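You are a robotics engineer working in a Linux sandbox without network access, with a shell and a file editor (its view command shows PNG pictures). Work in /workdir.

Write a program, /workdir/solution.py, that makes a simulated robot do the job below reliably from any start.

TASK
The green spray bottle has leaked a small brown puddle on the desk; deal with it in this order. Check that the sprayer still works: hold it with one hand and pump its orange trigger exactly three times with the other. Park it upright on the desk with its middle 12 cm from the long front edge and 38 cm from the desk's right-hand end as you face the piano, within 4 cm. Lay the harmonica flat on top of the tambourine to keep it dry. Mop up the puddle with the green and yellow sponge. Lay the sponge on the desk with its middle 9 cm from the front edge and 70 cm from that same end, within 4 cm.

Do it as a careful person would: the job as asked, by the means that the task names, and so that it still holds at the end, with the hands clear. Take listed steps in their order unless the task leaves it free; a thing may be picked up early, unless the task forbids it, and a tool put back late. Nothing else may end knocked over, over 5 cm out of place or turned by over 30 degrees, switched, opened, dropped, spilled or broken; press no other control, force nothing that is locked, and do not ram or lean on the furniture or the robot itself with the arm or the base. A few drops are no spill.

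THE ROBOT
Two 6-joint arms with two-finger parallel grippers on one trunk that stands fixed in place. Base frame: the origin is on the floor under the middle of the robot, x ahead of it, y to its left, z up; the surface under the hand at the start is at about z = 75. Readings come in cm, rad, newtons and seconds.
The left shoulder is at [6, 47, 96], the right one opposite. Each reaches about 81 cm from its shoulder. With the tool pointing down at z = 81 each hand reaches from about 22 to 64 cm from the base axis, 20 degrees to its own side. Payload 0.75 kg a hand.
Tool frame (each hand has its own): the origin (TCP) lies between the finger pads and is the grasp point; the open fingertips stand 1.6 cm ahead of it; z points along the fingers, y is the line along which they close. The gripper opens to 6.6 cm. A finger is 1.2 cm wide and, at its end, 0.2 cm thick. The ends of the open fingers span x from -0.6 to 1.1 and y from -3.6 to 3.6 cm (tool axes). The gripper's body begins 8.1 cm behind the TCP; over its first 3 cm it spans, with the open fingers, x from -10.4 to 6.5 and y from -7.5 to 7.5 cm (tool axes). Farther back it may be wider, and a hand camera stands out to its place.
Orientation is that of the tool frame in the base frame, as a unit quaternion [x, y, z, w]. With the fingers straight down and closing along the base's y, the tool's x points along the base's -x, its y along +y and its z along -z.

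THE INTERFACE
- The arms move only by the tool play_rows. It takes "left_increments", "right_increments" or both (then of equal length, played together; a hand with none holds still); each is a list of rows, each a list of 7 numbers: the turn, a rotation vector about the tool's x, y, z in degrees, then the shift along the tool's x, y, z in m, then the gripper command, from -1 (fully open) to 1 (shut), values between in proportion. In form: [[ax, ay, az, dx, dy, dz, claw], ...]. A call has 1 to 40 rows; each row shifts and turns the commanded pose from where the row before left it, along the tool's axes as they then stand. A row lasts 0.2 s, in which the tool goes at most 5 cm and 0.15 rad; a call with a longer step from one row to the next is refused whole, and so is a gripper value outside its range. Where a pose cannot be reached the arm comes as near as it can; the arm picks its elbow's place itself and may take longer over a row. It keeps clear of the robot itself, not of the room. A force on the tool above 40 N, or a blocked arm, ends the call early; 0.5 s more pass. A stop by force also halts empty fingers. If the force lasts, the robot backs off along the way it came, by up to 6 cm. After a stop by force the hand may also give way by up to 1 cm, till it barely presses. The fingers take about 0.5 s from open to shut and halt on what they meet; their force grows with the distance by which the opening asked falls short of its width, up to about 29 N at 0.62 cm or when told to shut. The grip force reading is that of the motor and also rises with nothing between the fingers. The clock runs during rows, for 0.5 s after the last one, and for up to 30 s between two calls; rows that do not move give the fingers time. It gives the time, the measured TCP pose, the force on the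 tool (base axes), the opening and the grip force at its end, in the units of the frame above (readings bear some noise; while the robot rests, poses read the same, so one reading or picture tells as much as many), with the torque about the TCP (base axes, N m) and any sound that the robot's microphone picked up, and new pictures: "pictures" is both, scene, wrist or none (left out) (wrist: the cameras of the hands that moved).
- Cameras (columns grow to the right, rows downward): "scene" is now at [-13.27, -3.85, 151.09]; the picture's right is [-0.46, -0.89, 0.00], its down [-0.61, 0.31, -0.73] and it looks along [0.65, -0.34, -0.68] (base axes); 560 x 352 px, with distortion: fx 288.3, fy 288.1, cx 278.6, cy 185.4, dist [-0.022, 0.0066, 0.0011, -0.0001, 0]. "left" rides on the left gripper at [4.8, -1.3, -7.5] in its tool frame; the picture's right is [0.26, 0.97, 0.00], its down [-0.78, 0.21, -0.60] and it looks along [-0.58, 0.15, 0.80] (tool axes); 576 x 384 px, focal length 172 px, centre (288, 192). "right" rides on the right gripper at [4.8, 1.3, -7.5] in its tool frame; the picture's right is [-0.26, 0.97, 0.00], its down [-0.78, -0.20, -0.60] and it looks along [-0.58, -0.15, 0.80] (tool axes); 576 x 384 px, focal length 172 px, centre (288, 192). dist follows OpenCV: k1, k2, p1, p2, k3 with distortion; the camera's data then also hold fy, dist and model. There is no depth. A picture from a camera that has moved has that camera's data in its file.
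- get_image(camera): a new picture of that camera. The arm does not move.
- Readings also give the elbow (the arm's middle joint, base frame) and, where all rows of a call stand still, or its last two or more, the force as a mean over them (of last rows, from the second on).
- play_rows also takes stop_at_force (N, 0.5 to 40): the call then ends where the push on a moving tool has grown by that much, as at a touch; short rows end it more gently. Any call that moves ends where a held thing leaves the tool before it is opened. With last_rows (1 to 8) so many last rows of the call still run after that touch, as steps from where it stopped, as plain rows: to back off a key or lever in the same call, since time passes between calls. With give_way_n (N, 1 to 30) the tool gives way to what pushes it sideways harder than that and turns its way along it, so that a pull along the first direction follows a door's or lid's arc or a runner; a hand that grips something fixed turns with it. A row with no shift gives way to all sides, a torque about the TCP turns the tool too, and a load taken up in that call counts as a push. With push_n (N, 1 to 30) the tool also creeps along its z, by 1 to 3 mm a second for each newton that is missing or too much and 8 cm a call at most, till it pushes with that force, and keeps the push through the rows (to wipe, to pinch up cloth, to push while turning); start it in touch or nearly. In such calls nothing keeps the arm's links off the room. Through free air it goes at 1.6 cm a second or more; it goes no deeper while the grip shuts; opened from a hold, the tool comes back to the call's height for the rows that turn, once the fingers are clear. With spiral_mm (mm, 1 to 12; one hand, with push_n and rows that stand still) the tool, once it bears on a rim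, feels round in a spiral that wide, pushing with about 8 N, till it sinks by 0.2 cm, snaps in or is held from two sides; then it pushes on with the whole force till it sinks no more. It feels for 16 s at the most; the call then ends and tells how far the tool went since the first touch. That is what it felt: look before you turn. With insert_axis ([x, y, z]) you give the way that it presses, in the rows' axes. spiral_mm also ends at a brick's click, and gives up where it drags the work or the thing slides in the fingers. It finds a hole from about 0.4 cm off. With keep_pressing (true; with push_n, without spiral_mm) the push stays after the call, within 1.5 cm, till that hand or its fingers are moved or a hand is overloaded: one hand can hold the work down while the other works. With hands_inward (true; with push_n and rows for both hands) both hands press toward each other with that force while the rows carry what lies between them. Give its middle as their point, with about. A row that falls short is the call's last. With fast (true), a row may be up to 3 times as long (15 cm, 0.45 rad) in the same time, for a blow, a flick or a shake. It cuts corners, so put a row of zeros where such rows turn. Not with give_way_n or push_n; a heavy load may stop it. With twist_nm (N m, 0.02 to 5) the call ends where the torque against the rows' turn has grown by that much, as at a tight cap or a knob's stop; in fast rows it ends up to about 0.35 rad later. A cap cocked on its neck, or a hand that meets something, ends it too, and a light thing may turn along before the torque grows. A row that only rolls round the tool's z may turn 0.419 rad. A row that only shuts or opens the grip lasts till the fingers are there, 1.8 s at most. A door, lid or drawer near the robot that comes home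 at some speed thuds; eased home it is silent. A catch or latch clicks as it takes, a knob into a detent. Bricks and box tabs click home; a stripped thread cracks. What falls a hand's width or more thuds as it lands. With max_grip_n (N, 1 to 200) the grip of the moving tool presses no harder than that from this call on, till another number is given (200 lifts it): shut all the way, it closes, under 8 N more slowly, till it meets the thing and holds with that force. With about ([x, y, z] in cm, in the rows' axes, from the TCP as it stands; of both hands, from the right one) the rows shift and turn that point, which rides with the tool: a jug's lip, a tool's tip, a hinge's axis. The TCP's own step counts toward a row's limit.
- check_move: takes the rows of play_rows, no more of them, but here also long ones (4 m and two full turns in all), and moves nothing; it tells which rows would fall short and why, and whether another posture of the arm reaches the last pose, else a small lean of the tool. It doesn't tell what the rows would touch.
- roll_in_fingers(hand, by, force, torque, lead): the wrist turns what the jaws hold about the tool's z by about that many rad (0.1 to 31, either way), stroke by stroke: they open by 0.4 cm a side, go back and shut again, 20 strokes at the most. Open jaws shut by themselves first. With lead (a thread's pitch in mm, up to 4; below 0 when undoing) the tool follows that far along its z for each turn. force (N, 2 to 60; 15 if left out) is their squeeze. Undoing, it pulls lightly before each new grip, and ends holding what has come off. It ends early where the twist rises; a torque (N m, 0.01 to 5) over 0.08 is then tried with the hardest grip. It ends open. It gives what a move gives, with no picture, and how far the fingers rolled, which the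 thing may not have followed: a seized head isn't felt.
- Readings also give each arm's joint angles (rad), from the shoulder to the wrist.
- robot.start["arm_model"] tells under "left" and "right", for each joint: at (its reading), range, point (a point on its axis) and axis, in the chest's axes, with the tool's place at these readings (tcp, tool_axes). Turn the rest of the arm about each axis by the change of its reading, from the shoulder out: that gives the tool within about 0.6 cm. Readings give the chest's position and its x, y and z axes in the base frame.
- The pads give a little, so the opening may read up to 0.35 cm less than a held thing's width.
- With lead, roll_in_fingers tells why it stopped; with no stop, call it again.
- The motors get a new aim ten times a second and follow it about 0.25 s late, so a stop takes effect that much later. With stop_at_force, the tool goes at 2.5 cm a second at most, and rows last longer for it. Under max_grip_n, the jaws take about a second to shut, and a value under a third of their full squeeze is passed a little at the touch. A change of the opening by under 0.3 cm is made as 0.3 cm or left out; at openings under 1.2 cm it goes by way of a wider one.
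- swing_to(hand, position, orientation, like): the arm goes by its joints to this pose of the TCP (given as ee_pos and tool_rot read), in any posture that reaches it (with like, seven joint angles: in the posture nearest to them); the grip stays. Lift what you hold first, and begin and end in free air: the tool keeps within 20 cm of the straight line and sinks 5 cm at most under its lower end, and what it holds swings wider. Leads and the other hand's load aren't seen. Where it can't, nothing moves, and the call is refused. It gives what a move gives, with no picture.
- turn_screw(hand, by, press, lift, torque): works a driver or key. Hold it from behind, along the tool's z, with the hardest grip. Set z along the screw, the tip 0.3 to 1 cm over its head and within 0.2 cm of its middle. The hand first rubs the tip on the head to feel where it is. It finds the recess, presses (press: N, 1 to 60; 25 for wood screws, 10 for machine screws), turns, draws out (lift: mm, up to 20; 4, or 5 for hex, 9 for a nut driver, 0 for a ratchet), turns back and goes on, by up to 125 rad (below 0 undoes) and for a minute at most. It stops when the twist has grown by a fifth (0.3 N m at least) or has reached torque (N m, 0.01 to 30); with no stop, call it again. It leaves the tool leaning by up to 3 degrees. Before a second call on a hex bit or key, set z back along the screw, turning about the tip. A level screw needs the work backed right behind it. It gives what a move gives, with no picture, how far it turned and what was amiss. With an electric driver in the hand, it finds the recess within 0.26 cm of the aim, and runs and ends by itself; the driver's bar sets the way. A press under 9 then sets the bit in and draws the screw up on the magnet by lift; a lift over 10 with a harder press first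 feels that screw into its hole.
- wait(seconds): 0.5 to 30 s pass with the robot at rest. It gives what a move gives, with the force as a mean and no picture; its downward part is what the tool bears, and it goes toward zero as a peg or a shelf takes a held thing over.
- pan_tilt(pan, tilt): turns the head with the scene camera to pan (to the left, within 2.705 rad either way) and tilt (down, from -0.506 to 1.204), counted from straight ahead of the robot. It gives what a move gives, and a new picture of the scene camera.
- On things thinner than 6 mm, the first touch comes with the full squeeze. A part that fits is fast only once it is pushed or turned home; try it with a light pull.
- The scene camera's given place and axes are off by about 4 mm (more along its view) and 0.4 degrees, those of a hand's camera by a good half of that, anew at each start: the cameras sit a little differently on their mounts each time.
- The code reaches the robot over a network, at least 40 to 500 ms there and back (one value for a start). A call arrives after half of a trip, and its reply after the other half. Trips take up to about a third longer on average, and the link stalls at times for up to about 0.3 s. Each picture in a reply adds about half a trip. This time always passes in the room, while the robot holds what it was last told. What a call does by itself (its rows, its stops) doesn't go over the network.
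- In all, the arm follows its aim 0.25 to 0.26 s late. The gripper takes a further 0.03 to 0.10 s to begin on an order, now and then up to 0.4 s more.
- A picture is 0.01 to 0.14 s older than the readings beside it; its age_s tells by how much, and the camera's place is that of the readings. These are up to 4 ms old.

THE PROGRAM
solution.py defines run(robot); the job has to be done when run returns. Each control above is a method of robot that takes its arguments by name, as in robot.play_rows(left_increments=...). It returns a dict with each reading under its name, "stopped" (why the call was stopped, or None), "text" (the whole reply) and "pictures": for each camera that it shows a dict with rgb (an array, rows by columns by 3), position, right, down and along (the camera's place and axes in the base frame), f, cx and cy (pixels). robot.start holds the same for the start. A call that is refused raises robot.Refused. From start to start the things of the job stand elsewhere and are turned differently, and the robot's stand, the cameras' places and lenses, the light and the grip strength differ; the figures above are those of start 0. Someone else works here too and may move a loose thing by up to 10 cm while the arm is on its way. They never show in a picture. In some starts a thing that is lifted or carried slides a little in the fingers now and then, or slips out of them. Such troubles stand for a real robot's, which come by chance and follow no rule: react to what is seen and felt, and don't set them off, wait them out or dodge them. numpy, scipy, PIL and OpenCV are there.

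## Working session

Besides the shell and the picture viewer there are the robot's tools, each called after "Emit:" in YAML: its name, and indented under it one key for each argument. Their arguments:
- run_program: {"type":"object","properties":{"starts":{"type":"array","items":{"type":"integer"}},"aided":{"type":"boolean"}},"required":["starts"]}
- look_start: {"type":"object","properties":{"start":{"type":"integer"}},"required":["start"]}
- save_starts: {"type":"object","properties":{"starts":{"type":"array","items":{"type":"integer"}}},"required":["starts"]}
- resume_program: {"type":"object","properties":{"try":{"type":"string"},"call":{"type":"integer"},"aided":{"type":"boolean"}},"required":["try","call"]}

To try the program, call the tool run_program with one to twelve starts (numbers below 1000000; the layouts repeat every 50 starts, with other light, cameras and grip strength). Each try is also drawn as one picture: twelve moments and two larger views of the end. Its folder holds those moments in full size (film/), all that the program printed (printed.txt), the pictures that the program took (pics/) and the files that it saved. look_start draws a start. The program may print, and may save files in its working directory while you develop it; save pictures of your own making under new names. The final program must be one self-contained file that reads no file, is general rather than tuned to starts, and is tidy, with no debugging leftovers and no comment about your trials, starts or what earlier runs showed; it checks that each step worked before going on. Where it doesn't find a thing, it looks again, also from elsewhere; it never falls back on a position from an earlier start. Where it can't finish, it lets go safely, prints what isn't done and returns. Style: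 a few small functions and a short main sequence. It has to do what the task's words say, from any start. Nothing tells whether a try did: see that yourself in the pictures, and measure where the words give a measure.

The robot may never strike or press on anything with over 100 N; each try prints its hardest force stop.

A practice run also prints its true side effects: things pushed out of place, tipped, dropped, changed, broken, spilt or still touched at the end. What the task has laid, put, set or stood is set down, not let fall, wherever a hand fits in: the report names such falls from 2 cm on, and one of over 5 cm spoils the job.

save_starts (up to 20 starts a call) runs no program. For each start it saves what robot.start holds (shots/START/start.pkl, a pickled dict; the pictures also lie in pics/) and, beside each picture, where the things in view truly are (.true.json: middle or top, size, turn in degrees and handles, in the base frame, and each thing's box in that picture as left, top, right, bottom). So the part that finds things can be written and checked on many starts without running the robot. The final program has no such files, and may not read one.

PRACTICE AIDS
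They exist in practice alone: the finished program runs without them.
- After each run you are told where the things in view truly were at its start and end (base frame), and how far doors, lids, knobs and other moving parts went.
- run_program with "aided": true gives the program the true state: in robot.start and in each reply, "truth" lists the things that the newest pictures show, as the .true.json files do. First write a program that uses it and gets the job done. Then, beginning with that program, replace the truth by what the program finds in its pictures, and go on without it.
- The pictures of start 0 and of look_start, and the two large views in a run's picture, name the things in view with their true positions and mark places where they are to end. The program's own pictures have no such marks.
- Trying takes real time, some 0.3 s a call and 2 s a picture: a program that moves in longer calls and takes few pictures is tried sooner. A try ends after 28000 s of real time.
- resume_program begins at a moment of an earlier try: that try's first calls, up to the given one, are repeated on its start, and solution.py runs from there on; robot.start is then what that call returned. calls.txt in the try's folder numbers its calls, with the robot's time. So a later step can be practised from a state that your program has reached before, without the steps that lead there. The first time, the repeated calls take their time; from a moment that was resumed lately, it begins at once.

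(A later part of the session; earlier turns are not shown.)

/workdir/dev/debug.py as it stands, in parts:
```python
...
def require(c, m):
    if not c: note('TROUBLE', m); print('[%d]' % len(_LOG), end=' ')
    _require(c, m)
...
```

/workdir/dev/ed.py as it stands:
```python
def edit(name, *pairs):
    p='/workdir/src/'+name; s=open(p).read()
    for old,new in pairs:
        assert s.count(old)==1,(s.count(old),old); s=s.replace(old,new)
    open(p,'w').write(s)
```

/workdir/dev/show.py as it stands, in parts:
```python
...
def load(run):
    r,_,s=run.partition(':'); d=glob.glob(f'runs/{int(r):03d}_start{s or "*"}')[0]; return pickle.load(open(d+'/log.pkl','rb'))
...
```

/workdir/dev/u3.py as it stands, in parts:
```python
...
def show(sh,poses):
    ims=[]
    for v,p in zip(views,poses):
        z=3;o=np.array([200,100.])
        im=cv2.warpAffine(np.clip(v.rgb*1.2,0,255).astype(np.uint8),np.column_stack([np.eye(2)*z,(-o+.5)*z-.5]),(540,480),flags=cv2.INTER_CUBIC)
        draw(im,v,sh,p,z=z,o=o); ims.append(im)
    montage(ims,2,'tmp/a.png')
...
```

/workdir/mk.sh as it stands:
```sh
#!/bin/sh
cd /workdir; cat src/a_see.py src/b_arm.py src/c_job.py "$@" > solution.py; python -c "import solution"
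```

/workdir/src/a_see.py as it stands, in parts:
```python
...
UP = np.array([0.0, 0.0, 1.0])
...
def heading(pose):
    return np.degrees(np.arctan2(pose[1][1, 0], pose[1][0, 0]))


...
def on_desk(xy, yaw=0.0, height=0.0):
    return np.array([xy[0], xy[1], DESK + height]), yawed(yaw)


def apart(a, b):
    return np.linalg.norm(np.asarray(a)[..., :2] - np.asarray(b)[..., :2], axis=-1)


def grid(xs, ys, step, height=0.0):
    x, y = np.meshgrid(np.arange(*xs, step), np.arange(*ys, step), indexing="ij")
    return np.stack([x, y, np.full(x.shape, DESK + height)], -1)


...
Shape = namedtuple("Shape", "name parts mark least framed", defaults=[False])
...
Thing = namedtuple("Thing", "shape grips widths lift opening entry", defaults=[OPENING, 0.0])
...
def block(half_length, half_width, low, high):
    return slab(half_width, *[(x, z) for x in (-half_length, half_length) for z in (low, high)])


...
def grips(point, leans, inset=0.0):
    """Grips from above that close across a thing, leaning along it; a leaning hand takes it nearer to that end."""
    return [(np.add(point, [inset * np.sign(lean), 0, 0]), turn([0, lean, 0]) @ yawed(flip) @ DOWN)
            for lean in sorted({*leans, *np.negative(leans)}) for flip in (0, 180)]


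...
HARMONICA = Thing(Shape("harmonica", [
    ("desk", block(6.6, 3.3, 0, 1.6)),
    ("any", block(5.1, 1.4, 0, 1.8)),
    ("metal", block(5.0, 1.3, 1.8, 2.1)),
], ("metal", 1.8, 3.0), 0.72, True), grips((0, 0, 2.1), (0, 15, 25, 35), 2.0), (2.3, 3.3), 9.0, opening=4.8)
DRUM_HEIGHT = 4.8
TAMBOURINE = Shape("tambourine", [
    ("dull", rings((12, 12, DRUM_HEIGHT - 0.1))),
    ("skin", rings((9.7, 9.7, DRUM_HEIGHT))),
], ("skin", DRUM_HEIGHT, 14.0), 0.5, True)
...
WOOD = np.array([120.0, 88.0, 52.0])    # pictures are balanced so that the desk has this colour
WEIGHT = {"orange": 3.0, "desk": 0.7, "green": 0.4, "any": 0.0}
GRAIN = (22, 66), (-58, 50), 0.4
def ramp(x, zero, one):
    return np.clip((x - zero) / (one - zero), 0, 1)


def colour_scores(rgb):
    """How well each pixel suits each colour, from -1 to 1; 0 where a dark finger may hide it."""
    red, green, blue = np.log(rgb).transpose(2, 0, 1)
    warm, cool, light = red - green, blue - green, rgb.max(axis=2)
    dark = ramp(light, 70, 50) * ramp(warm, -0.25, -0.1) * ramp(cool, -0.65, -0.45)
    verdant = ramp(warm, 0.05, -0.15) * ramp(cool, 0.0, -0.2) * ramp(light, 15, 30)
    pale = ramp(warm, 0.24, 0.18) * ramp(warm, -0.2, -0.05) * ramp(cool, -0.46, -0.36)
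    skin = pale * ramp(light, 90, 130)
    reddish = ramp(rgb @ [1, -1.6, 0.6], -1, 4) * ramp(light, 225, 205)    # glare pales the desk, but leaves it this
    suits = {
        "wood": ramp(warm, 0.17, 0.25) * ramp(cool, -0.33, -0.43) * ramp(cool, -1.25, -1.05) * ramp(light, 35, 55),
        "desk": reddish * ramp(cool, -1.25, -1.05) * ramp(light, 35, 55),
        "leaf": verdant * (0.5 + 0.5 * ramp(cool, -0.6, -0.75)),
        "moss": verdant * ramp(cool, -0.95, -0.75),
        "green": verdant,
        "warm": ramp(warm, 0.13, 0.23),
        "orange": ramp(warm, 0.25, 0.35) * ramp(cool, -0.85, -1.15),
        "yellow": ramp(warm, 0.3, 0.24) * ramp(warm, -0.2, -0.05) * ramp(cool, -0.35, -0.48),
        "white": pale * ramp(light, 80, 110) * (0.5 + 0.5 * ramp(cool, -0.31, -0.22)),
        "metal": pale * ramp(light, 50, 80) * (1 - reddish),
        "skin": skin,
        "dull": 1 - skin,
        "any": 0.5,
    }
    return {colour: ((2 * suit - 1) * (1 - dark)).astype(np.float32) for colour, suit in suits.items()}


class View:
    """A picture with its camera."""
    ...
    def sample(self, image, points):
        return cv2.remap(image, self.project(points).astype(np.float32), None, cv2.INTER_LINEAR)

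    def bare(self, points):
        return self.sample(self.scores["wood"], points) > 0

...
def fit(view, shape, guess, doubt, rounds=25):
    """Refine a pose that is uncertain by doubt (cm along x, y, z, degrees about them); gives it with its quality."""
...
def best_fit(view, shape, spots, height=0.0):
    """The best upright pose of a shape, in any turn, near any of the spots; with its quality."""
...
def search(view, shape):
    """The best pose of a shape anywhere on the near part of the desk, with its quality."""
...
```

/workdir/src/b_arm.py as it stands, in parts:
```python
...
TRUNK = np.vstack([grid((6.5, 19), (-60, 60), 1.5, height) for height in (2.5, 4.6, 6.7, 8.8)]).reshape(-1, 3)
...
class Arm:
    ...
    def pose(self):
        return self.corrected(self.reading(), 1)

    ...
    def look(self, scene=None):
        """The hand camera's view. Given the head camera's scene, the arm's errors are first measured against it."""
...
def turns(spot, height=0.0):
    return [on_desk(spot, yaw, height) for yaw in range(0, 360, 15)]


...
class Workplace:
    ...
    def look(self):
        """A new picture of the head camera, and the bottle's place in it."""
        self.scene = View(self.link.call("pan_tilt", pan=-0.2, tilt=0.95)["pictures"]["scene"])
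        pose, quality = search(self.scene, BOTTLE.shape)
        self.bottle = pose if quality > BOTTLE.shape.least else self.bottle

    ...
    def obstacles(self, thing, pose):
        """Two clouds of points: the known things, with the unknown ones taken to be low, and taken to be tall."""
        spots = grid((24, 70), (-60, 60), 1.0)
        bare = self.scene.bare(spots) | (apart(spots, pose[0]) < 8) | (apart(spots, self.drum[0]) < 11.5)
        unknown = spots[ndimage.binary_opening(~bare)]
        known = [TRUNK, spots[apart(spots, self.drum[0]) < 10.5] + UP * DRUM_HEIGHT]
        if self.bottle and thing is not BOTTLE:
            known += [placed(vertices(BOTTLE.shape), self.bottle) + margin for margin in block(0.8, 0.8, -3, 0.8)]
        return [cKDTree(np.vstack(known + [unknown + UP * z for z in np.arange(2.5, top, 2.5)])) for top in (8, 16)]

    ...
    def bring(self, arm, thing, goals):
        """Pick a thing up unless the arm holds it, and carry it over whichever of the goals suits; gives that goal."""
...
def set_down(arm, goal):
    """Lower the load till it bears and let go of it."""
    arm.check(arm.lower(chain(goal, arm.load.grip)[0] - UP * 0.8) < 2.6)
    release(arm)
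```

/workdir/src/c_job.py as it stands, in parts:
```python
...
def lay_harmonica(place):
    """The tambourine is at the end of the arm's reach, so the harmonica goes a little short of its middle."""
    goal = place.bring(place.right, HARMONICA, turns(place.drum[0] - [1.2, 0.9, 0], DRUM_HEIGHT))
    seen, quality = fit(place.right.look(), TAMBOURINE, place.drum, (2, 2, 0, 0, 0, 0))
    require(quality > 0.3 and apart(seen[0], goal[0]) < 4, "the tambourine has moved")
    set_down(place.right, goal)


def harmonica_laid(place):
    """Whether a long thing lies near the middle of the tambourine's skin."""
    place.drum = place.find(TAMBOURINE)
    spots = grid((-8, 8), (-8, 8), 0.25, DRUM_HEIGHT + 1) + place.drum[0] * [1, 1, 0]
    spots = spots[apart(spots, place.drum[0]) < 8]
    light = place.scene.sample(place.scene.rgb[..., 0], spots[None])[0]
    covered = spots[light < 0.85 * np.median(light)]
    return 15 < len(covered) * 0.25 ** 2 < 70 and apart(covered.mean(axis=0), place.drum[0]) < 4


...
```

View /workdir/tmp/a.png

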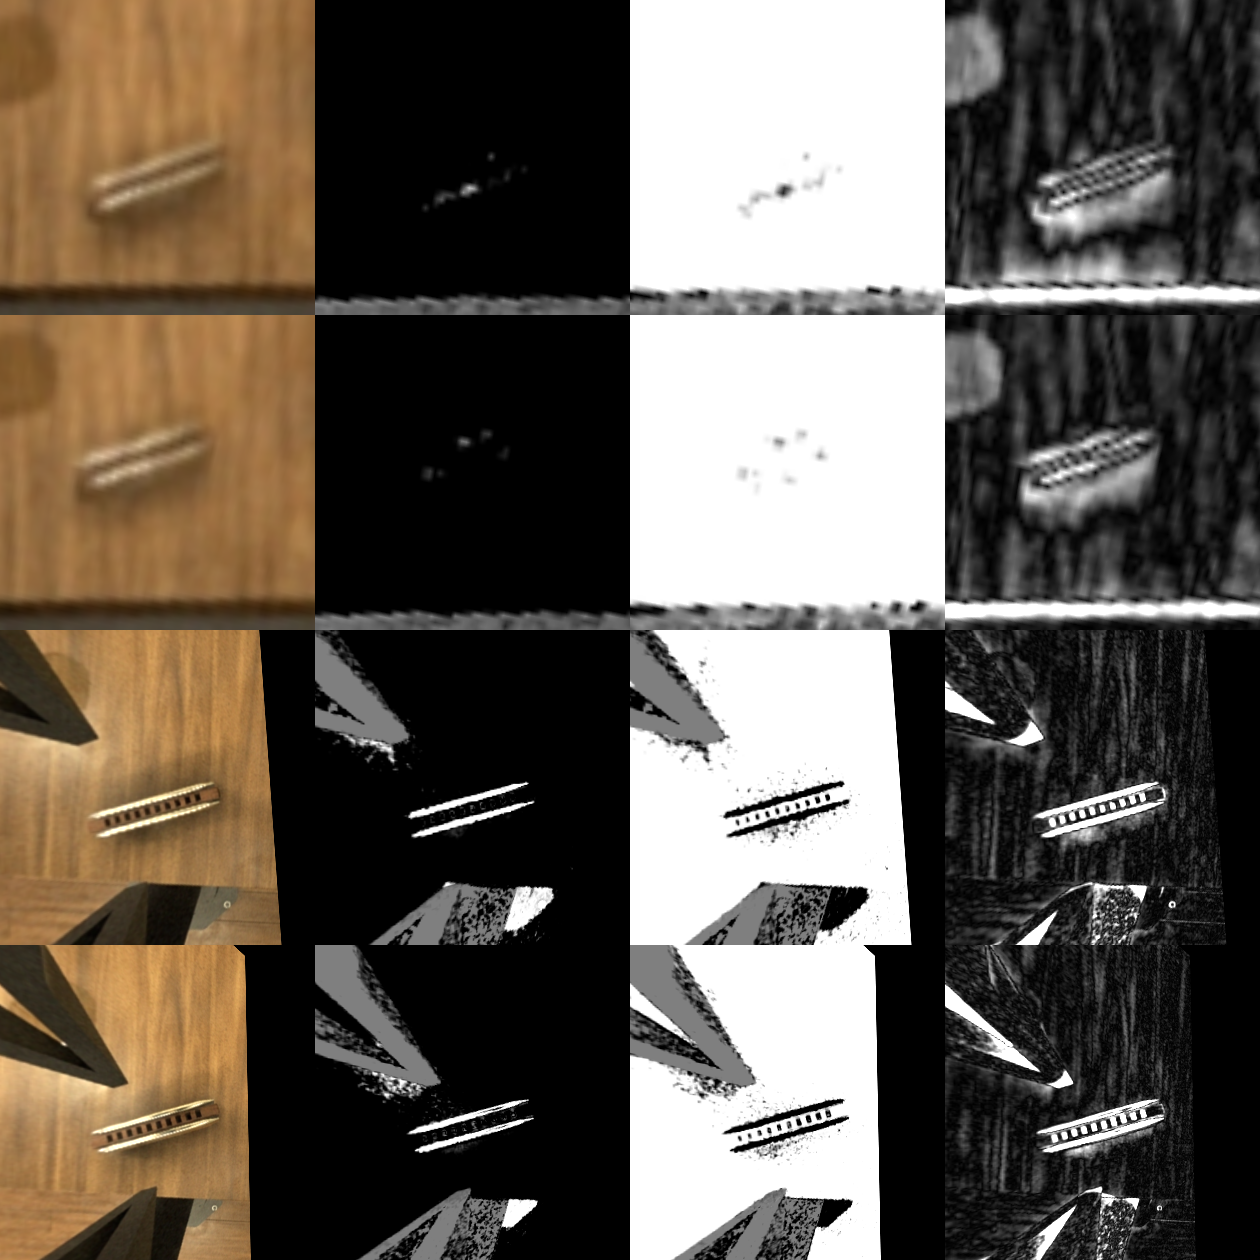

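```bash
cd /workdir && python - <<'EOF'
import sys; sys.path.insert(0,'dev')
from ed import edit
edit('a_see.py',
('''DRUM_HEIGHT = 4.8
''','''# On its edge, the harmonica's sides mirror the desk, and only the rims of its covers show.
ON_EDGE = Thing(Shape("harmonica on its edge", [
    ("plain", block(6.0, 1.8, 2.5, 2.6)),
    *[("glint", block(4.6, 0.2, 2.7, 2.8) + [0, y, 0]) for y in (-0.7, 0.7)],
], ("glint", 2.8, 3.0), 0.5, True), grips((0, 0, 2.9), (0, 15, 25), 2.0), (1.5, 2.3), 2.0, opening=4.8)
DRUM_HEIGHT = 4.8
'''),
('WEIGHT = {"orange": 3.0,','WEIGHT = {"orange": 3.0, "glint": 3.0,'),
('''    suits = {
        "wood"''','''    glint = ramp(cv2.morphologyEx(blue, cv2.MORPH_TOPHAT, np.ones((9, 9))), 0.1, 0.35) * ramp(light, 70, 100)
    suits = {
        "wood"'''),
('''        "desk": reddish * ramp(cool, -1.25, -1.05) * ramp(light, 35, 55),
''','''        "desk": desk,
        "plain": desk * (1 - glint),
        "glint": glint,
'''),
('''    glint = ramp(''','''    desk = reddish * ramp(cool, -1.25, -1.05) * ramp(light, 35, 55)
    glint = ramp('''))
edit('b_arm.py',
('''        bare = self.scene.bare(spots) | (apart(spots, pose[0]) < 8) | (apart(spots, self.drum[0]) < 11.5)
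        unknown = spots[ndimage.binary_opening(~bare)]
        known = [TRUNK, spots[apart(spots, self.drum[0]) < 10.5] + UP * DRUM_HEIGHT]
''','''        others, drum = apart(spots, pose[0]) > 8, apart(spots, self.drum[0]) < 11.3
        sponge = others & ndimage.binary_opening(self.scene.sample(self.scene.scores["moss"], spots + UP * 3) > 0)
        told = self.scene.bare(spots) | drum | ndimage.binary_dilation(sponge, iterations=4)
        unknown = spots[ndimage.binary_opening(others & ~told)]
        known = [TRUNK, spots[drum] + UP * DRUM_HEIGHT, spots[sponge] + UP * 3]
'''))
edit('c_job.py',
('''    """The tambourine is at the end of the arm's reach, so the harmonica goes a little short of its middle."""
    goal = place.bring(place.right, HARMONICA, turns(place.drum[0] - [1.2, 0.9, 0], DRUM_HEIGHT))
    seen, quality = fit(place.right.look(), TAMBOURINE, place.drum, (2, 2, 0, 0, 0, 0))
    require(quality > 0.3 and apart(seen[0], goal[0]) < 4, "the tambourine has moved")
    set_down(place.right, goal)
''','''    """The tambourine is at the end of the arm's reach, so the harmonica goes a little short of its middle."""
    right = place.right
    reach = apart(place.drum[0], right.shoulder)
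    spot = place.drum[0] + (right.shoulder - place.drum[0]) / reach * np.clip(reach - 68, 1.0, 3.5)
    goal = place.bring(right, HARMONICA, turns(spot, DRUM_HEIGHT))
    seen, quality = fit(right.look(), TAMBOURINE, place.drum, (2, 2, 0, 0, 0, 0))
    require(quality > 0.3 and apart(seen[0], goal[0]) < 4.5 and apart(seen[0], place.drum[0]) < 2.5,
            "the tambourine has moved")
    set_down(right, goal)
'''),
('place.drum[0]) < 4\n','place.drum[0]) < 5.5\n'))
EOF
./mk.sh dev/debug.py
cat > dev/edge2.py <<'EOF'
import sys,glob,pickle; sys.path[:0]=['dev','src']
import numpy as np, cv2, a_see as S
np.set_printoptions(precision=1,suppress=True,linewidth=200)
st,log,f=pickle.load(open('runs/027_start25/log.pkl','rb')); g=S.View(st['pictures']['right']).gain
vs=[S.View(l[2]['pictures']['scene']) for l in log if 'scene' in (l[2].get('pictures') or {})]
for v in vs:
    p,q=S.search(v,S.ON_EDGE.shape); print('scene',p[0],round(S.heading(p)),round(q,2))
for v in [S.View(l[2]['pictures']['right'],g) for l in log if 'right' in (l[2].get('pictures') or {})][:2]:
    p,q=S.fit(v,S.ON_EDGE.shape,S.on_desk((29.5,-10.7),109),(1,1,0,0,0,6)); print('hand',p[0],round(S.heading(p)),round(q,2))
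    p,q=S.fit(v,S.HARMONICA.shape,S.on_desk((29.5,-10.7),109),(1,1,0,0,0,6)); print('   as flat',p[0],round(S.heading(p)),round(q,2))
for d in sorted(glob.glob('runs/029_start*')):
    st,log,f=pickle.load(open(d+'/log.pkl','rb'))
    sc=[l[2]['pictures']['scene'] for l in log if 'scene' in (l[2].get('pictures') or {})]
    print(d,*['%s %.2f'%(p[0][:2],q) for p,q in (S.search(S.View(c),S.ON_EDGE.shape) for c in (sc[2],sc[-1]))])
EOF
python dev/edge2.py
```

```text
scene [ 52.4 -20.4  75. ] -63 0.54
scene [ 52.4 -20.2  75. ] -60 0.53
hand [ 29.4 -10.6  75. ] 106 0.71
   as flat [ 29.1 -10.2  75. ] 108 0.43
hand [ 30.7 -10.3  75. ] 106 0.71
   as flat [ 29.  -10.2  75. ] 106 0.42
runs/029_start23 [36.5  1.8] 0.47 [48.2 -5.6] 0.55
runs/029_start28 [47.8 37.8] 0.51 [55.8 28.1] 0.51
runs/029_start51 [ 30.8 -47.7] 0.57 [60.5 33.7] 0.49
runs/029_start53 [41.4  6.6] 0.48 [52.6 -2. ] 0.54
runs/029_start59 [53.4 43.2] 0.50 [ 42.2 -39.1] 0.55
runs/029_start62 [ 42.  -43.7] 0.58 [60.6 33.9] 0.57
runs/029_start65 [51.8 -0.9] 0.53 [ 53.8 -16. ] 0.53
runs/029_start66 [ 36.  -49.1] 0.61 [ 42.2 -55.8] 0.61
runs/029_start75 [52.7 38.1] 0.52 [62.1 39.2] 0.50
runs/029_start78 [ 45.9 -10.8] 0.53 [44.5  2.8] 0.49
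```

```bash
cd /workdir && cat > dev/edge3.py <<'EOF'
import sys,glob,pickle,time; sys.path[:0]=['dev','src']
import numpy as np, cv2, a_see as S
from a_see import *
np.set_printoptions(precision=1,suppress=True,linewidth=200)
st,log,f=pickle.load(open('runs/027_start25/log.pkl','rb')); g=S.View(st['pictures']['right']).gain
vs=[S.View(l[2]['pictures']['scene']) for l in log if 'scene' in (l[2].get('pictures') or {})]
hs=[S.View(l[2]['pictures']['right'],g) for l in log if 'right' in (l[2].get('pictures') or {})][:2]
rng=np.random.default_rng(0)
for name,parts in (('stripes',ON_EDGE.shape.parts),('wide',[("plain", block(6.0, 2.0, 2.5, 2.6)),*[("glint", block(4.6, 0.3, 2.7, 2.8) + [0, y, 0]) for y in (-0.7, 0.7)]])):
  sh=ON_EDGE.shape._replace(parts=parts)
  for v in vs+hs:
    out=[]
    for k in range(3):
        c=np.array([30,-10.5])+rng.uniform(-3,3,2); t=time.time()
        p,q=best_fit(v,sh,grid((c[0]-6,c[0]+6),(c[1]-6,c[1]+6),1.5).reshape(-1,3)); out.append('%s %d %.2f %.1fs'%(p[0][:2],heading(p)%180,q,time.time()-t))
    p,q=best_fit(v,sh,grid((38,50),(-10,2),1.5).reshape(-1,3))
    print(name,*out,'| empty %.2f'%q)
EOF
python dev/edge3.py
```

```text
stripes [ 29.5 -17.5] 127 0.47 1.9s [ 29.4 -17.6] 127 0.45 1.9s [35.4 -2.9] 108 0.45 1.9s | empty 0.47
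stripes [ 36.7 -13.4] 11 0.51 1.9s [ 36.7 -13.4] 11 0.50 2.0s [ 36.5 -13.5] 11 0.50 1.9s | empty 0.50
stripes [ 36.1 -22.6] 153 0.99 1.3s [ 37.9 -22.9] 136 0.98 1.4s [ 39.  -12.7] 46 0.52 1.8s | empty 0.51
stripes [ 35.4 -22. ] 46 1.00 1.4s [ 22.1 -21.1] 25 0.99 1.3s [ 37.4 -12.5] 35 0.54 1.9s | empty 0.53
wide [ 31.3 -10.6] 109 0.60 1.9s [ 31.3 -10.6] 109 0.60 1.9s [ 31.3 -10.7] 109 0.60 2.0s | empty 0.43
wide [33.7 -9. ] 107 0.64 2.0s [33.7 -9.1] 107 0.65 2.0s [33.7 -9.1] 107 0.64 2.0s | empty 0.45
wide [ 35.5 -12.5] 69 0.40 1.8s [ 29.4 -10.6] 105 0.56 1.8s [ 38.1 -12.5] 53 0.42 1.9s | empty 0.41
wide [ 35.3 -21.6] 40 1.00 1.5s [ 30.7 -10.3] 106 0.54 1.8s [ 30.7 -10.3] 106 0.55 1.8s | empty 0.44
```

```bash
cd /workdir; ls; wc -l src/*.py; cat src/a_see.py
```

```text
dev
mk.sh
pics
runs
shots
solution.py
src
src_v23
start0
tmp
  395 src/a_see.py
  425 src/b_arm.py
  177 src/c_job.py
  997 total
"""Test the sprayer, park it, lay the harmonica on the tambourine, mop up the puddle, lay the sponge down.

Lengths are in cm and in the base frame. A pose is a pair (position, rotation matrix).
"""
from collections import namedtuple
from contextlib import suppress
from itertools import compress, repeat

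import cv2
import numpy as np
from scipy import ndimage
from scipy.spatial import cKDTree
from scipy.spatial.transform import Rotation

DESK = 75.0
OPENING = 6.6
UP = np.array([0.0, 0.0, 1.0])


class Trouble(Exception):
    """Something is not as it should be; the step is begun anew."""


def require(condition, complaint):
    if not condition:
        raise Trouble(complaint)


# ---------------------------------------------------------------- geometry

def turn(degrees):
    return Rotation.from_rotvec(np.array(degrees, float), degrees=True).as_matrix()


def yawed(degrees):
    return turn(UP * degrees)


def heading(pose):
    return np.degrees(np.arctan2(pose[1][1, 0], pose[1][0, 0]))


def chain(a, b):
    return a[0] + a[1] @ b[0], a[1] @ b[1]


def inverse(pose):
    return -pose[1].T @ pose[0], pose[1].T


def placed(points, pose):
    return pose[0] + points @ pose[1].T


def shifted(pose, by):
    return pose[0] + by, pose[1]


def on_desk(xy, yaw=0.0, height=0.0):
    return np.array([xy[0], xy[1], DESK + height]), yawed(yaw)


def apart(a, b):
    return np.linalg.norm(np.asarray(a)[..., :2] - np.asarray(b)[..., :2], axis=-1)


def grid(xs, ys, step, height=0.0):
    x, y = np.meshgrid(np.arange(*xs, step), np.arange(*ys, step), indexing="ij")
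    return np.stack([x, y, np.full(x.shape, DESK + height)], -1)


LEVEL, DOWN = turn([0, 90, 0]), turn([0, 180, 0])


# ---------------------------------------------------------------- the things

# Parts are convex and of one colour; the first part of a framed shape is what lies round it. A search begins at
# patches of the colour, height and size of mark. It has found the shape if it matches with a quality above least.
Shape = namedtuple("Shape", "name parts mark least framed", defaults=[False])
# Grips are poses of the tool in the thing's frame; widths is the range of the opening that holds it. The fingers come
# down with the given opening, by entry farther out than the grip, and then slide in.
Thing = namedtuple("Thing", "shape grips widths lift opening entry", defaults=[OPENING, 0.0])


def rings(*levels):
    angles = np.linspace(0, 2 * np.pi, 20, endpoint=False)
    return np.array([(a * np.cos(t), b * np.sin(t), z) for a, b, z in levels for t in angles])


def slab(half_width, *profile):
    return np.array([(x, y, z) for x, z in profile for y in (-half_width, half_width)])


def block(half_length, half_width, low, high):
    return slab(half_width, *[(x, z) for x in (-half_length, half_length) for z in (low, high)])


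def vertices(shape):
    return np.vstack([points for _, points in shape.parts])


def grips(point, leans, inset=0.0):
    """Grips from above that close across a thing, leaning along it; a leaning hand takes it nearer to that end."""
    return [(np.add(point, [inset * np.sign(lean), 0, 0]), turn([0, lean, 0]) @ yawed(flip) @ DOWN)
            for lean in sorted({*leans, *np.negative(leans)}) for flip in (0, 180)]


def corner_grips(half_length, half_width, height, depth):
    """Grips across each corner of a block, with the fingers' ends going depth into it along the corner's middle."""
    finger = slab(0, (-0.6, 1.6), (1.1, 1.6), (-0.6, -0.5), (1.1, -0.5))
    corners = [(np.array([x * half_length, y * half_width, 0]), yawed(np.degrees(np.arctan2(-y, -x))))
               for x in (-1, 1) for y in (-1, 1)]
    return [chain(corner, (point + [depth - max(finger @ rot[0]), 0, 0], rot))
            for corner in corners for point, rot in grips((0, 0, height), (0, 15, 30)) if rot[0, 2] > -0.3]


NECK = rings((1.37, 1.37, 14.5), (1.37, 1.37, 16.5))
COLLAR = rings((1.63, 1.63, 16.5), (1.63, 1.63, 18.5))
TRIGGER_AND_NOZZLE = [slab(0.5, (3.55, 20.1), (4.33, 20.1), (4.76, 17.3), (3.9, 17.3)),
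                      slab(0.5, (3.9, 17.3), (4.76, 17.3), (4.22, 15.5), (3.72, 15.5)),
                      slab(0.8, (4.75, 20.7), (6.1, 20.7), (6.1, 22.0), (4.75, 22.0))]
BOTTLE = Thing(Shape("spray bottle", [
    ("leaf", rings((3.5, 2.3, 0), (3.9, 2.6, 1), (3.9, 2.6, 8.8), (1.4, 1.4, 14.5))),
    ("leaf", NECK),
    *[("orange", part) for part in (COLLAR, *TRIGGER_AND_NOZZLE)],
    ("white", slab(1.2, (-1.5, 19.7), (-2.9, 21.3), (-2.4, 22.2), (-1.7, 22.5), (4.7, 22.5), (4.7, 20.1))),
    ("white", slab(1.2, (-3.6, 18.8), (-1.5, 19.7), (-2.6, 21.9))),
], ("leaf", 6.0, 5.0), 0.25), grips((0.3, 0, 20.7), (0, 15, 30, 45, 60)), (1.8, 2.8), 3.5)
SPRAYER = Shape("sprayer", [
    ("green", NECK),
    *[("warm", part) for part in (COLLAR, *TRIGGER_AND_NOZZLE)],
    ("warm", slab(1.1, (4.75, 20.1), (-1.45, 19.65))),
    ("warm", slab(1.1, (-3.6, 18.75), (-1.45, 19.65))),
], None, 0.5)
# The sponge is as wide as the open hand, so it is taken by a corner.
SPONGE = Thing(Shape("sponge", [
    ("yellow", np.vstack([block(4.75, 2.75, 0.1, 2.4), block(4.25, 3.25, 0.1, 2.4)])),
    ("moss", np.vstack([block(4.72, 2.7, 2.4, 3.1), block(4.2, 3.22, 2.4, 3.1)])),
], ("moss", 3.0, 5.0), 0.6), corner_grips(4.75, 3.25, 2.6, 2.9), (0.15, 3.0), 4.0, entry=1.1)
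HARMONICA = Thing(Shape("harmonica", [
    ("desk", block(6.6, 3.3, 0, 1.6)),
    ("any", block(5.1, 1.4, 0, 1.8)),
    ("metal", block(5.0, 1.3, 1.8, 2.1)),
], ("metal", 1.8, 3.0), 0.72, True), grips((0, 0, 2.1), (0, 15, 25, 35), 2.0), (2.3, 3.3), 9.0, opening=4.8)
# On its edge, the harmonica's sides mirror the desk, and only the rims of its covers show.
ON_EDGE = Thing(Shape("harmonica on its edge", [
    ("plain", block(6.0, 1.8, 2.5, 2.6)),
    *[("glint", block(4.6, 0.2, 2.7, 2.8) + [0, y, 0]) for y in (-0.7, 0.7)],
], ("glint", 2.8, 3.0), 0.5, True), grips((0, 0, 2.9), (0, 15, 25), 2.0), (1.5, 2.3), 2.0, opening=4.8)
DRUM_HEIGHT = 4.8
TAMBOURINE = Shape("tambourine", [
    ("dull", rings((12, 12, DRUM_HEIGHT - 0.1))),
    ("skin", rings((9.7, 9.7, DRUM_HEIGHT))),
], ("skin", DRUM_HEIGHT, 14.0), 0.5, True)


# ---------------------------------------------------------------- seeing

WOOD = np.array([120.0, 88.0, 52.0])    # pictures are balanced so that the desk has this colour
WEIGHT = {"orange": 3.0, "glint": 3.0, "desk": 0.7, "green": 0.4, "any": 0.0}
GRAIN = (22, 66), (-58, 50), 0.4


def ramp(x, zero, one):
    return np.clip((x - zero) / (one - zero), 0, 1)


def colour_scores(rgb):
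    """How well each pixel suits each colour, from -1 to 1; 0 where a dark finger may hide it."""
    red, green, blue = np.log(rgb).transpose(2, 0, 1)
    warm, cool, light = red - green, blue - green, rgb.max(axis=2)
    dark = ramp(light, 70, 50) * ramp(warm, -0.25, -0.1) * ramp(cool, -0.65, -0.45)
    verdant = ramp(warm, 0.05, -0.15) * ramp(cool, 0.0, -0.2) * ramp(light, 15, 30)
    pale = ramp(warm, 0.24, 0.18) * ramp(warm, -0.2, -0.05) * ramp(cool, -0.46, -0.36)
    skin = pale * ramp(light, 90, 130)
    reddish = ramp(rgb @ [1, -1.6, 0.6], -1, 4) * ramp(light, 225, 205)    # glare pales the desk, but leaves it this
    desk = reddish * ramp(cool, -1.25, -1.05) * ramp(light, 35, 55)
    glint = ramp(cv2.morphologyEx(blue, cv2.MORPH_TOPHAT, np.ones((9, 9))), 0.1, 0.35) * ramp(light, 70, 100)
    suits = {
        "wood": ramp(warm, 0.17, 0.25) * ramp(cool, -0.33, -0.43) * ramp(cool, -1.25, -1.05) * ramp(light, 35, 55),
        "desk": desk,
        "plain": desk * (1 - glint),
        "glint": glint,
        "leaf": verdant * (0.5 + 0.5 * ramp(cool, -0.6, -0.75)),
        "moss": verdant * ramp(cool, -0.95, -0.75),
        "green": verdant,
        "warm": ramp(warm, 0.13, 0.23),
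        "orange": ramp(warm, 0.25, 0.35) * ramp(cool, -0.85, -1.15),
        "yellow": ramp(warm, 0.3, 0.24) * ramp(warm, -0.2, -0.05) * ramp(cool, -0.35, -0.48),
        "white": pale * ramp(light, 80, 110) * (0.5 + 0.5 * ramp(cool, -0.31, -0.22)),
        "metal": pale * ramp(light, 50, 80) * (1 - reddish),
        "skin": skin,
        "dull": 1 - skin,
        "any": 0.5,
    }
    return {colour: ((2 * suit - 1) * (1 - dark)).astype(np.float32) for colour, suit in suits.items()}


class View:
    """A picture with its camera."""

    def __init__(self, picture, gain=None):
        self.camera = picture
        self.origin = np.array(picture["position"], float)
        self.axes = np.array([picture["right"], picture["down"], picture["along"]], float)
        rgb = cv2.GaussianBlur(np.asarray(picture["rgb"], np.float32), (0, 0), 0.6) + 1
        if gain is None:
            desk = self.sample(rgb, grid((26, 46), (-40, 30), 0.5)).reshape(-1, 3)
            gain = WOOD / np.median(desk[desk[:, 0] > 1.6 * desk[:, 2]], axis=0)
        self.gain, self.rgb = gain, (rgb * gain).astype(np.float32)
        self.scores = colour_scores(self.rgb)

    def project(self, points):
        x, y, z = np.moveaxis((points - self.origin) @ self.axes.T, -1, 0)
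        x, y = x / np.maximum(z, 0.5), y / np.maximum(z, 0.5)
        lens = self.camera
        if "dist" in lens:
            k1, k2, p1, p2, k3 = lens["dist"]
            r = np.minimum(x * x + y * y, 4)
            radial = 1 + r * (k1 + r * (k2 + r * k3))
            x, y = (x * radial + 2 * p1 * x * y + p2 * (r + 2 * x * x),
                    y * radial + 2 * p2 * x * y + p1 * (r + 2 * y * y))
        return np.stack([lens["f"] * x + lens["cx"], lens.get("fy", lens["f"]) * y + lens["cy"]], -1) - 0.5

    def sample(self, image, points):
        return cv2.remap(image, self.project(points).astype(np.float32), None, cv2.INTER_LINEAR)

    def bare(self, points):
        return self.sample(self.scores["wood"], points) > 0

    def overlook(self, points, colour):
        """Take nothing within the outline of these points to be of that colour."""
        mask = np.zeros(self.rgb.shape[:2], np.uint8)
        cv2.fillConvexPoly(mask, cv2.convexHull(self.project(points).astype(np.int32)), 1)
        self.scores[colour][cv2.dilate(mask, np.ones((7, 7))) > 0] = -1


def matcher(view, shape, near, margin):
    """A function that draws the shape at a pose close to near, and gives its pixels' summed score and their area."""
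    corners, colours = vertices(shape), [colour for colour, _ in shape.parts]
    cuts = np.cumsum([len(points) for _, points in shape.parts])[:-1]
    middles = np.array([points.mean(axis=0) for _, points in shape.parts])
    reach = view.project(placed(corners, near)[:, None] + block(margin, margin, -margin, margin)).reshape(-1, 2)
    low = np.clip(reach.min(axis=0), 0, view.rgb.shape[1::-1])
    size = np.clip(reach.max(axis=0), 0, view.rgb.shape[1::-1]) - low + 1
    zoom = np.clip(260 / size.max(), 0.7, 5)
    width, height = (size * zoom + 1).astype(int).tolist()
    names = sorted(set(colours))
    layers = [cv2.warpAffine(view.scores[name], np.column_stack([np.eye(2), -low]) * zoom, (width, height))
              for name in names]
    weights = np.array([WEIGHT.get(name, 1.0) for name in names]) / zoom ** 2

    def match(pose):
        outlines = np.split(((view.project(placed(corners, pose)) - low) * zoom * 16).astype(np.int32), cuts)
        canvas = np.zeros((height, width), np.uint8)
        for k in np.argsort(-np.linalg.norm(placed(middles, pose) - view.origin, axis=1)):
            cv2.fillConvexPoly(canvas, cv2.convexHull(outlines[k]), names.index(colours[k]) + 1, shift=4)
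        masks = [cv2.compare(canvas, k + 1, cv2.CMP_EQ) for k in range(len(names))]
        areas = weights * [cv2.countNonZero(mask) for mask in masks]
        return areas @ [cv2.mean(layer, mask)[0] for layer, mask in zip(layers, masks)], areas.sum() + 1
    return match


def minimise(cost, size, rounds):
    """An evolution strategy; the unknowns are scaled to be about one."""
    random = np.random.default_rng(0)
    mean, spread = np.zeros(size), np.eye(size)
    for _ in range(rounds):
        tries = random.multivariate_normal(mean, spread, 36)
        best = tries[np.argsort([cost(t) for t in tries])[:9]]
        spread = 0.55 * spread + 0.45 * (best - mean).T @ (best - mean) / len(best)
        mean = best.mean(axis=0)
    return mean


def fit(view, shape, guess, doubt, rounds=25):
    """Refine a pose that is uncertain by doubt (cm along x, y, z, degrees about them); gives it with its quality."""
    doubt = np.array(doubt, float)
    free = np.flatnonzero(doubt)
    match = matcher(view, shape, guess, 1 + 1.5 * doubt[:3].max())
    pivot = guess[1] @ vertices(shape).mean(axis=0)
    area = match(guess)[1]

    def pose_of(x):
        change = np.zeros(6)
        change[free] = x * doubt[free]
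        rot = turn(change[3:])
        return guess[0] + change[:3] + pivot - rot @ pivot, rot @ guess[1]

    def cost(x):
        score, covered = match(pose_of(x))
        return 0.002 * x @ x - score / (covered if shape.framed else area)
    pose = pose_of(minimise(cost, len(free), rounds))
    return pose, np.divide(*match(pose))


def best_fit(view, shape, spots, height=0.0):
    """The best upright pose of a shape, in any turn, near any of the spots; with its quality."""
    def best_of(guesses):
        return max((fit(view, shape, guess, (1, 1, 0, 0, 0, 15), 6) for guess in guesses), key=lambda f: f[1])[0]
    rough = []
    for spot in spots:
        match = matcher(view, shape, on_desk(spot, 0, height), 5)
        rough.append(max((np.divide(*match(on_desk(spot, yaw, height))), yaw, *spot[:2]) for yaw in range(0, 360, 20)))
    spot = best_of(on_desk(xy, yaw, height) for _, yaw, *xy in sorted(rough)[-8:])[0]
    pose = best_of(on_desk(spot, yaw, height) for yaw in range(0, 360, 24))
    return fit(view, shape, pose, (0.7, 0.7, 0, 0, 0, 8), 14)


def search(view, shape):
    """The best pose of a shape anywhere on the near part of the desk, with its quality."""
    colour, height, size = shape.mark
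    spots = grid((14, 62 + size), (-56, 56), 0.5, height)
    score = ndimage.uniform_filter(view.sample(view.scores[colour], spots), int(2 * size))
    score -= 0.5 * ndimage.uniform_filter(score, int(6 * size))
    score -= 9 * ndimage.maximum_filter(view.sample(view.rgb[..., 0], spots) == 0, 25)    # at the picture's border
    peaks = sorted(np.argwhere(score == ndimage.maximum_filter(score, 11)), key=lambda peak: -score[tuple(peak)])
    return best_fit(view, shape, [spots[i, j] for i, j in peaks[:25]])


def border(view, lines, least, blur):
    """The first point on lines over the desk (steps of 0.25 cm, line by line) where its colour ends, or None."""
    shade = ndimage.uniform_filter(view.sample(np.log(view.rgb), lines), (blur, 8, 1))
    change = np.median(np.abs(shade[8:] - shade[:-8]).max(axis=-1), axis=1)
    steps = np.flatnonzero(change > least)
    return lines[steps[0] + 9, 0] if len(steps) else None


def stains(view, spots):
    """Which of the spots (a grid of 0.25 cm) lie in a patch that is darker and browner than the desk around it."""
    red, _, blue = view.sample(np.log(view.rgb), spots).transpose(2, 0, 1)
    bare = view.bare(spots)

    def excess(shade):
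        coarse = np.where(bare, shade, np.median(shade[bare]))[::4, ::4].astype(np.float32)
        usual = cv2.resize(ndimage.median_filter(coarse, 17), shade.shape[::-1])
        return cv2.GaussianBlur(shade - usual, (0, 0), 1)
    return ndimage.binary_opening(bare & (excess(red - blue) > 0.11) & (excess(blue) < -0.18), np.ones((3, 3)))


def grain(view, blur):
    """The desk's wood grain seen from above, and where it shows."""
    spots, step = grid(*GRAIN), GRAIN[2]
    shows = cv2.erode((view.sample(view.scores["wood"], spots) > 0.5).astype(np.float32), np.ones((3, 3)))
    shade = sum(view.sample(np.log(view.rgb[..., 1]), spots + [0, dy, 0]) for dy in (-step / 3, 0, step / 3)) / 3
    fine, coarse = (cv2.GaussianBlur(shade * shows, (0, 0), s) / (cv2.GaussianBlur(shows, (0, 0), s) + 1e-3)
                    for s in (blur, 4 * blur))
    return (np.clip(fine - coarse, -0.1, 0.1) * shows).astype(np.float32), shows


def register(view, scene, pivot):
    """The shift, and the turn about pivot, that lay a hand camera's wood grain on the head camera's; and how well."""
    spots = grid(*GRAIN)
    close = np.linalg.norm(spots - view.origin, axis=-1) < 2.2 * (view.origin[2] - DESK)
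    error = np.zeros(6)
    for blur, doubt in ((2.5, [0.7, 0.7, 0.5, 3, 3, 3]), (1.0, [0.4, 0.4, 0.3, 1, 1, 1])):
        (wanted, shown), (seen, shows) = grain(scene, blur), grain(view, blur)
        use = close & (shows > 0)
        if use.sum() < 500:
            return error[:3], np.eye(3), 0.0
        rays, seen = spots[use][::2] - view.origin, seen[use][::2]

        def agreement(change):
            rot = turn(change[3:])
            origin, turned = pivot + change[:3] + rot @ (view.origin - pivot), rays @ rot.T
            hits = origin + turned * (DESK - origin[2]) / turned[:, 2:]
            cells = ((hits - spots[0, 0])[None, :, 1::-1] / GRAIN[2]).astype(np.float32)
            there, weight = (cv2.remap(image, cells, None, cv2.INTER_LINEAR)[0] for image in (wanted, shown))
            return there @ seen / np.sqrt((there @ there) * (weight * seen @ seen) + 1e-6)

        def cost(x):
            change = error + x * doubt
            return 0.003 * np.sum((change / [1, 1, 0.6, 4, 4, 4]) ** 2) - agreement(change)
        error = error + minimise(cost, 6, 22) * doubt
    return error[:3], turn(error[3:]), agreement(error)


def lens_error(view, tool):
    """How far a hand camera lies from its given place (tool axes), by the open fingertips; and how clear they are."""
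    window = np.stack(np.meshgrid(*[np.arange(-28, 28.1, 0.25)] * 2), -1)
    patch = window[64:-64, 64:-64]
    across, aside, clarity = 0.05 * np.eye(3), np.zeros(3), 1.0
    for side in (-1, 1):
        corner = np.array([0.85, 3.3 * side, 1.6])
        tip, end, ridge = view.project(placed(corner + [[0, 0, 0], [-1, 0, 0], [0.25, 0.75 * side, -1]], tool))
        light = cv2.remap(view.rgb.max(axis=2), (tip + window).astype(np.float32), None, cv2.INTER_LINEAR)
        wedge = (patch @ np.linalg.inv([end - tip, ridge - tip]) >= 0).all(axis=-1)
        template = ((np.linalg.norm(patch, axis=-1) < 12) * (2.0 * wedge - 1)).astype(np.float32)
        _, score, _, cell = cv2.minMaxLoc(cv2.matchTemplate(ramp(light, 90, 55), template, cv2.TM_CCORR))
        pixel = tip + np.array(cell) / 4 - 15.5 - [view.camera["cx"], view.camera["cy"]]
        ray = tool[1].T @ view.axes.T @ [*pixel, view.camera["f"]]
        off_ray = np.eye(3) - np.outer(ray, ray) / (ray @ ray)
        across, aside = across + off_ray, aside + off_ray @ (corner - tool[1].T @ (view.origin - tool[0]))
        clarity = min(clarity, score / (template > 0).sum())
    return np.linalg.solve(across, aside), clarity
```

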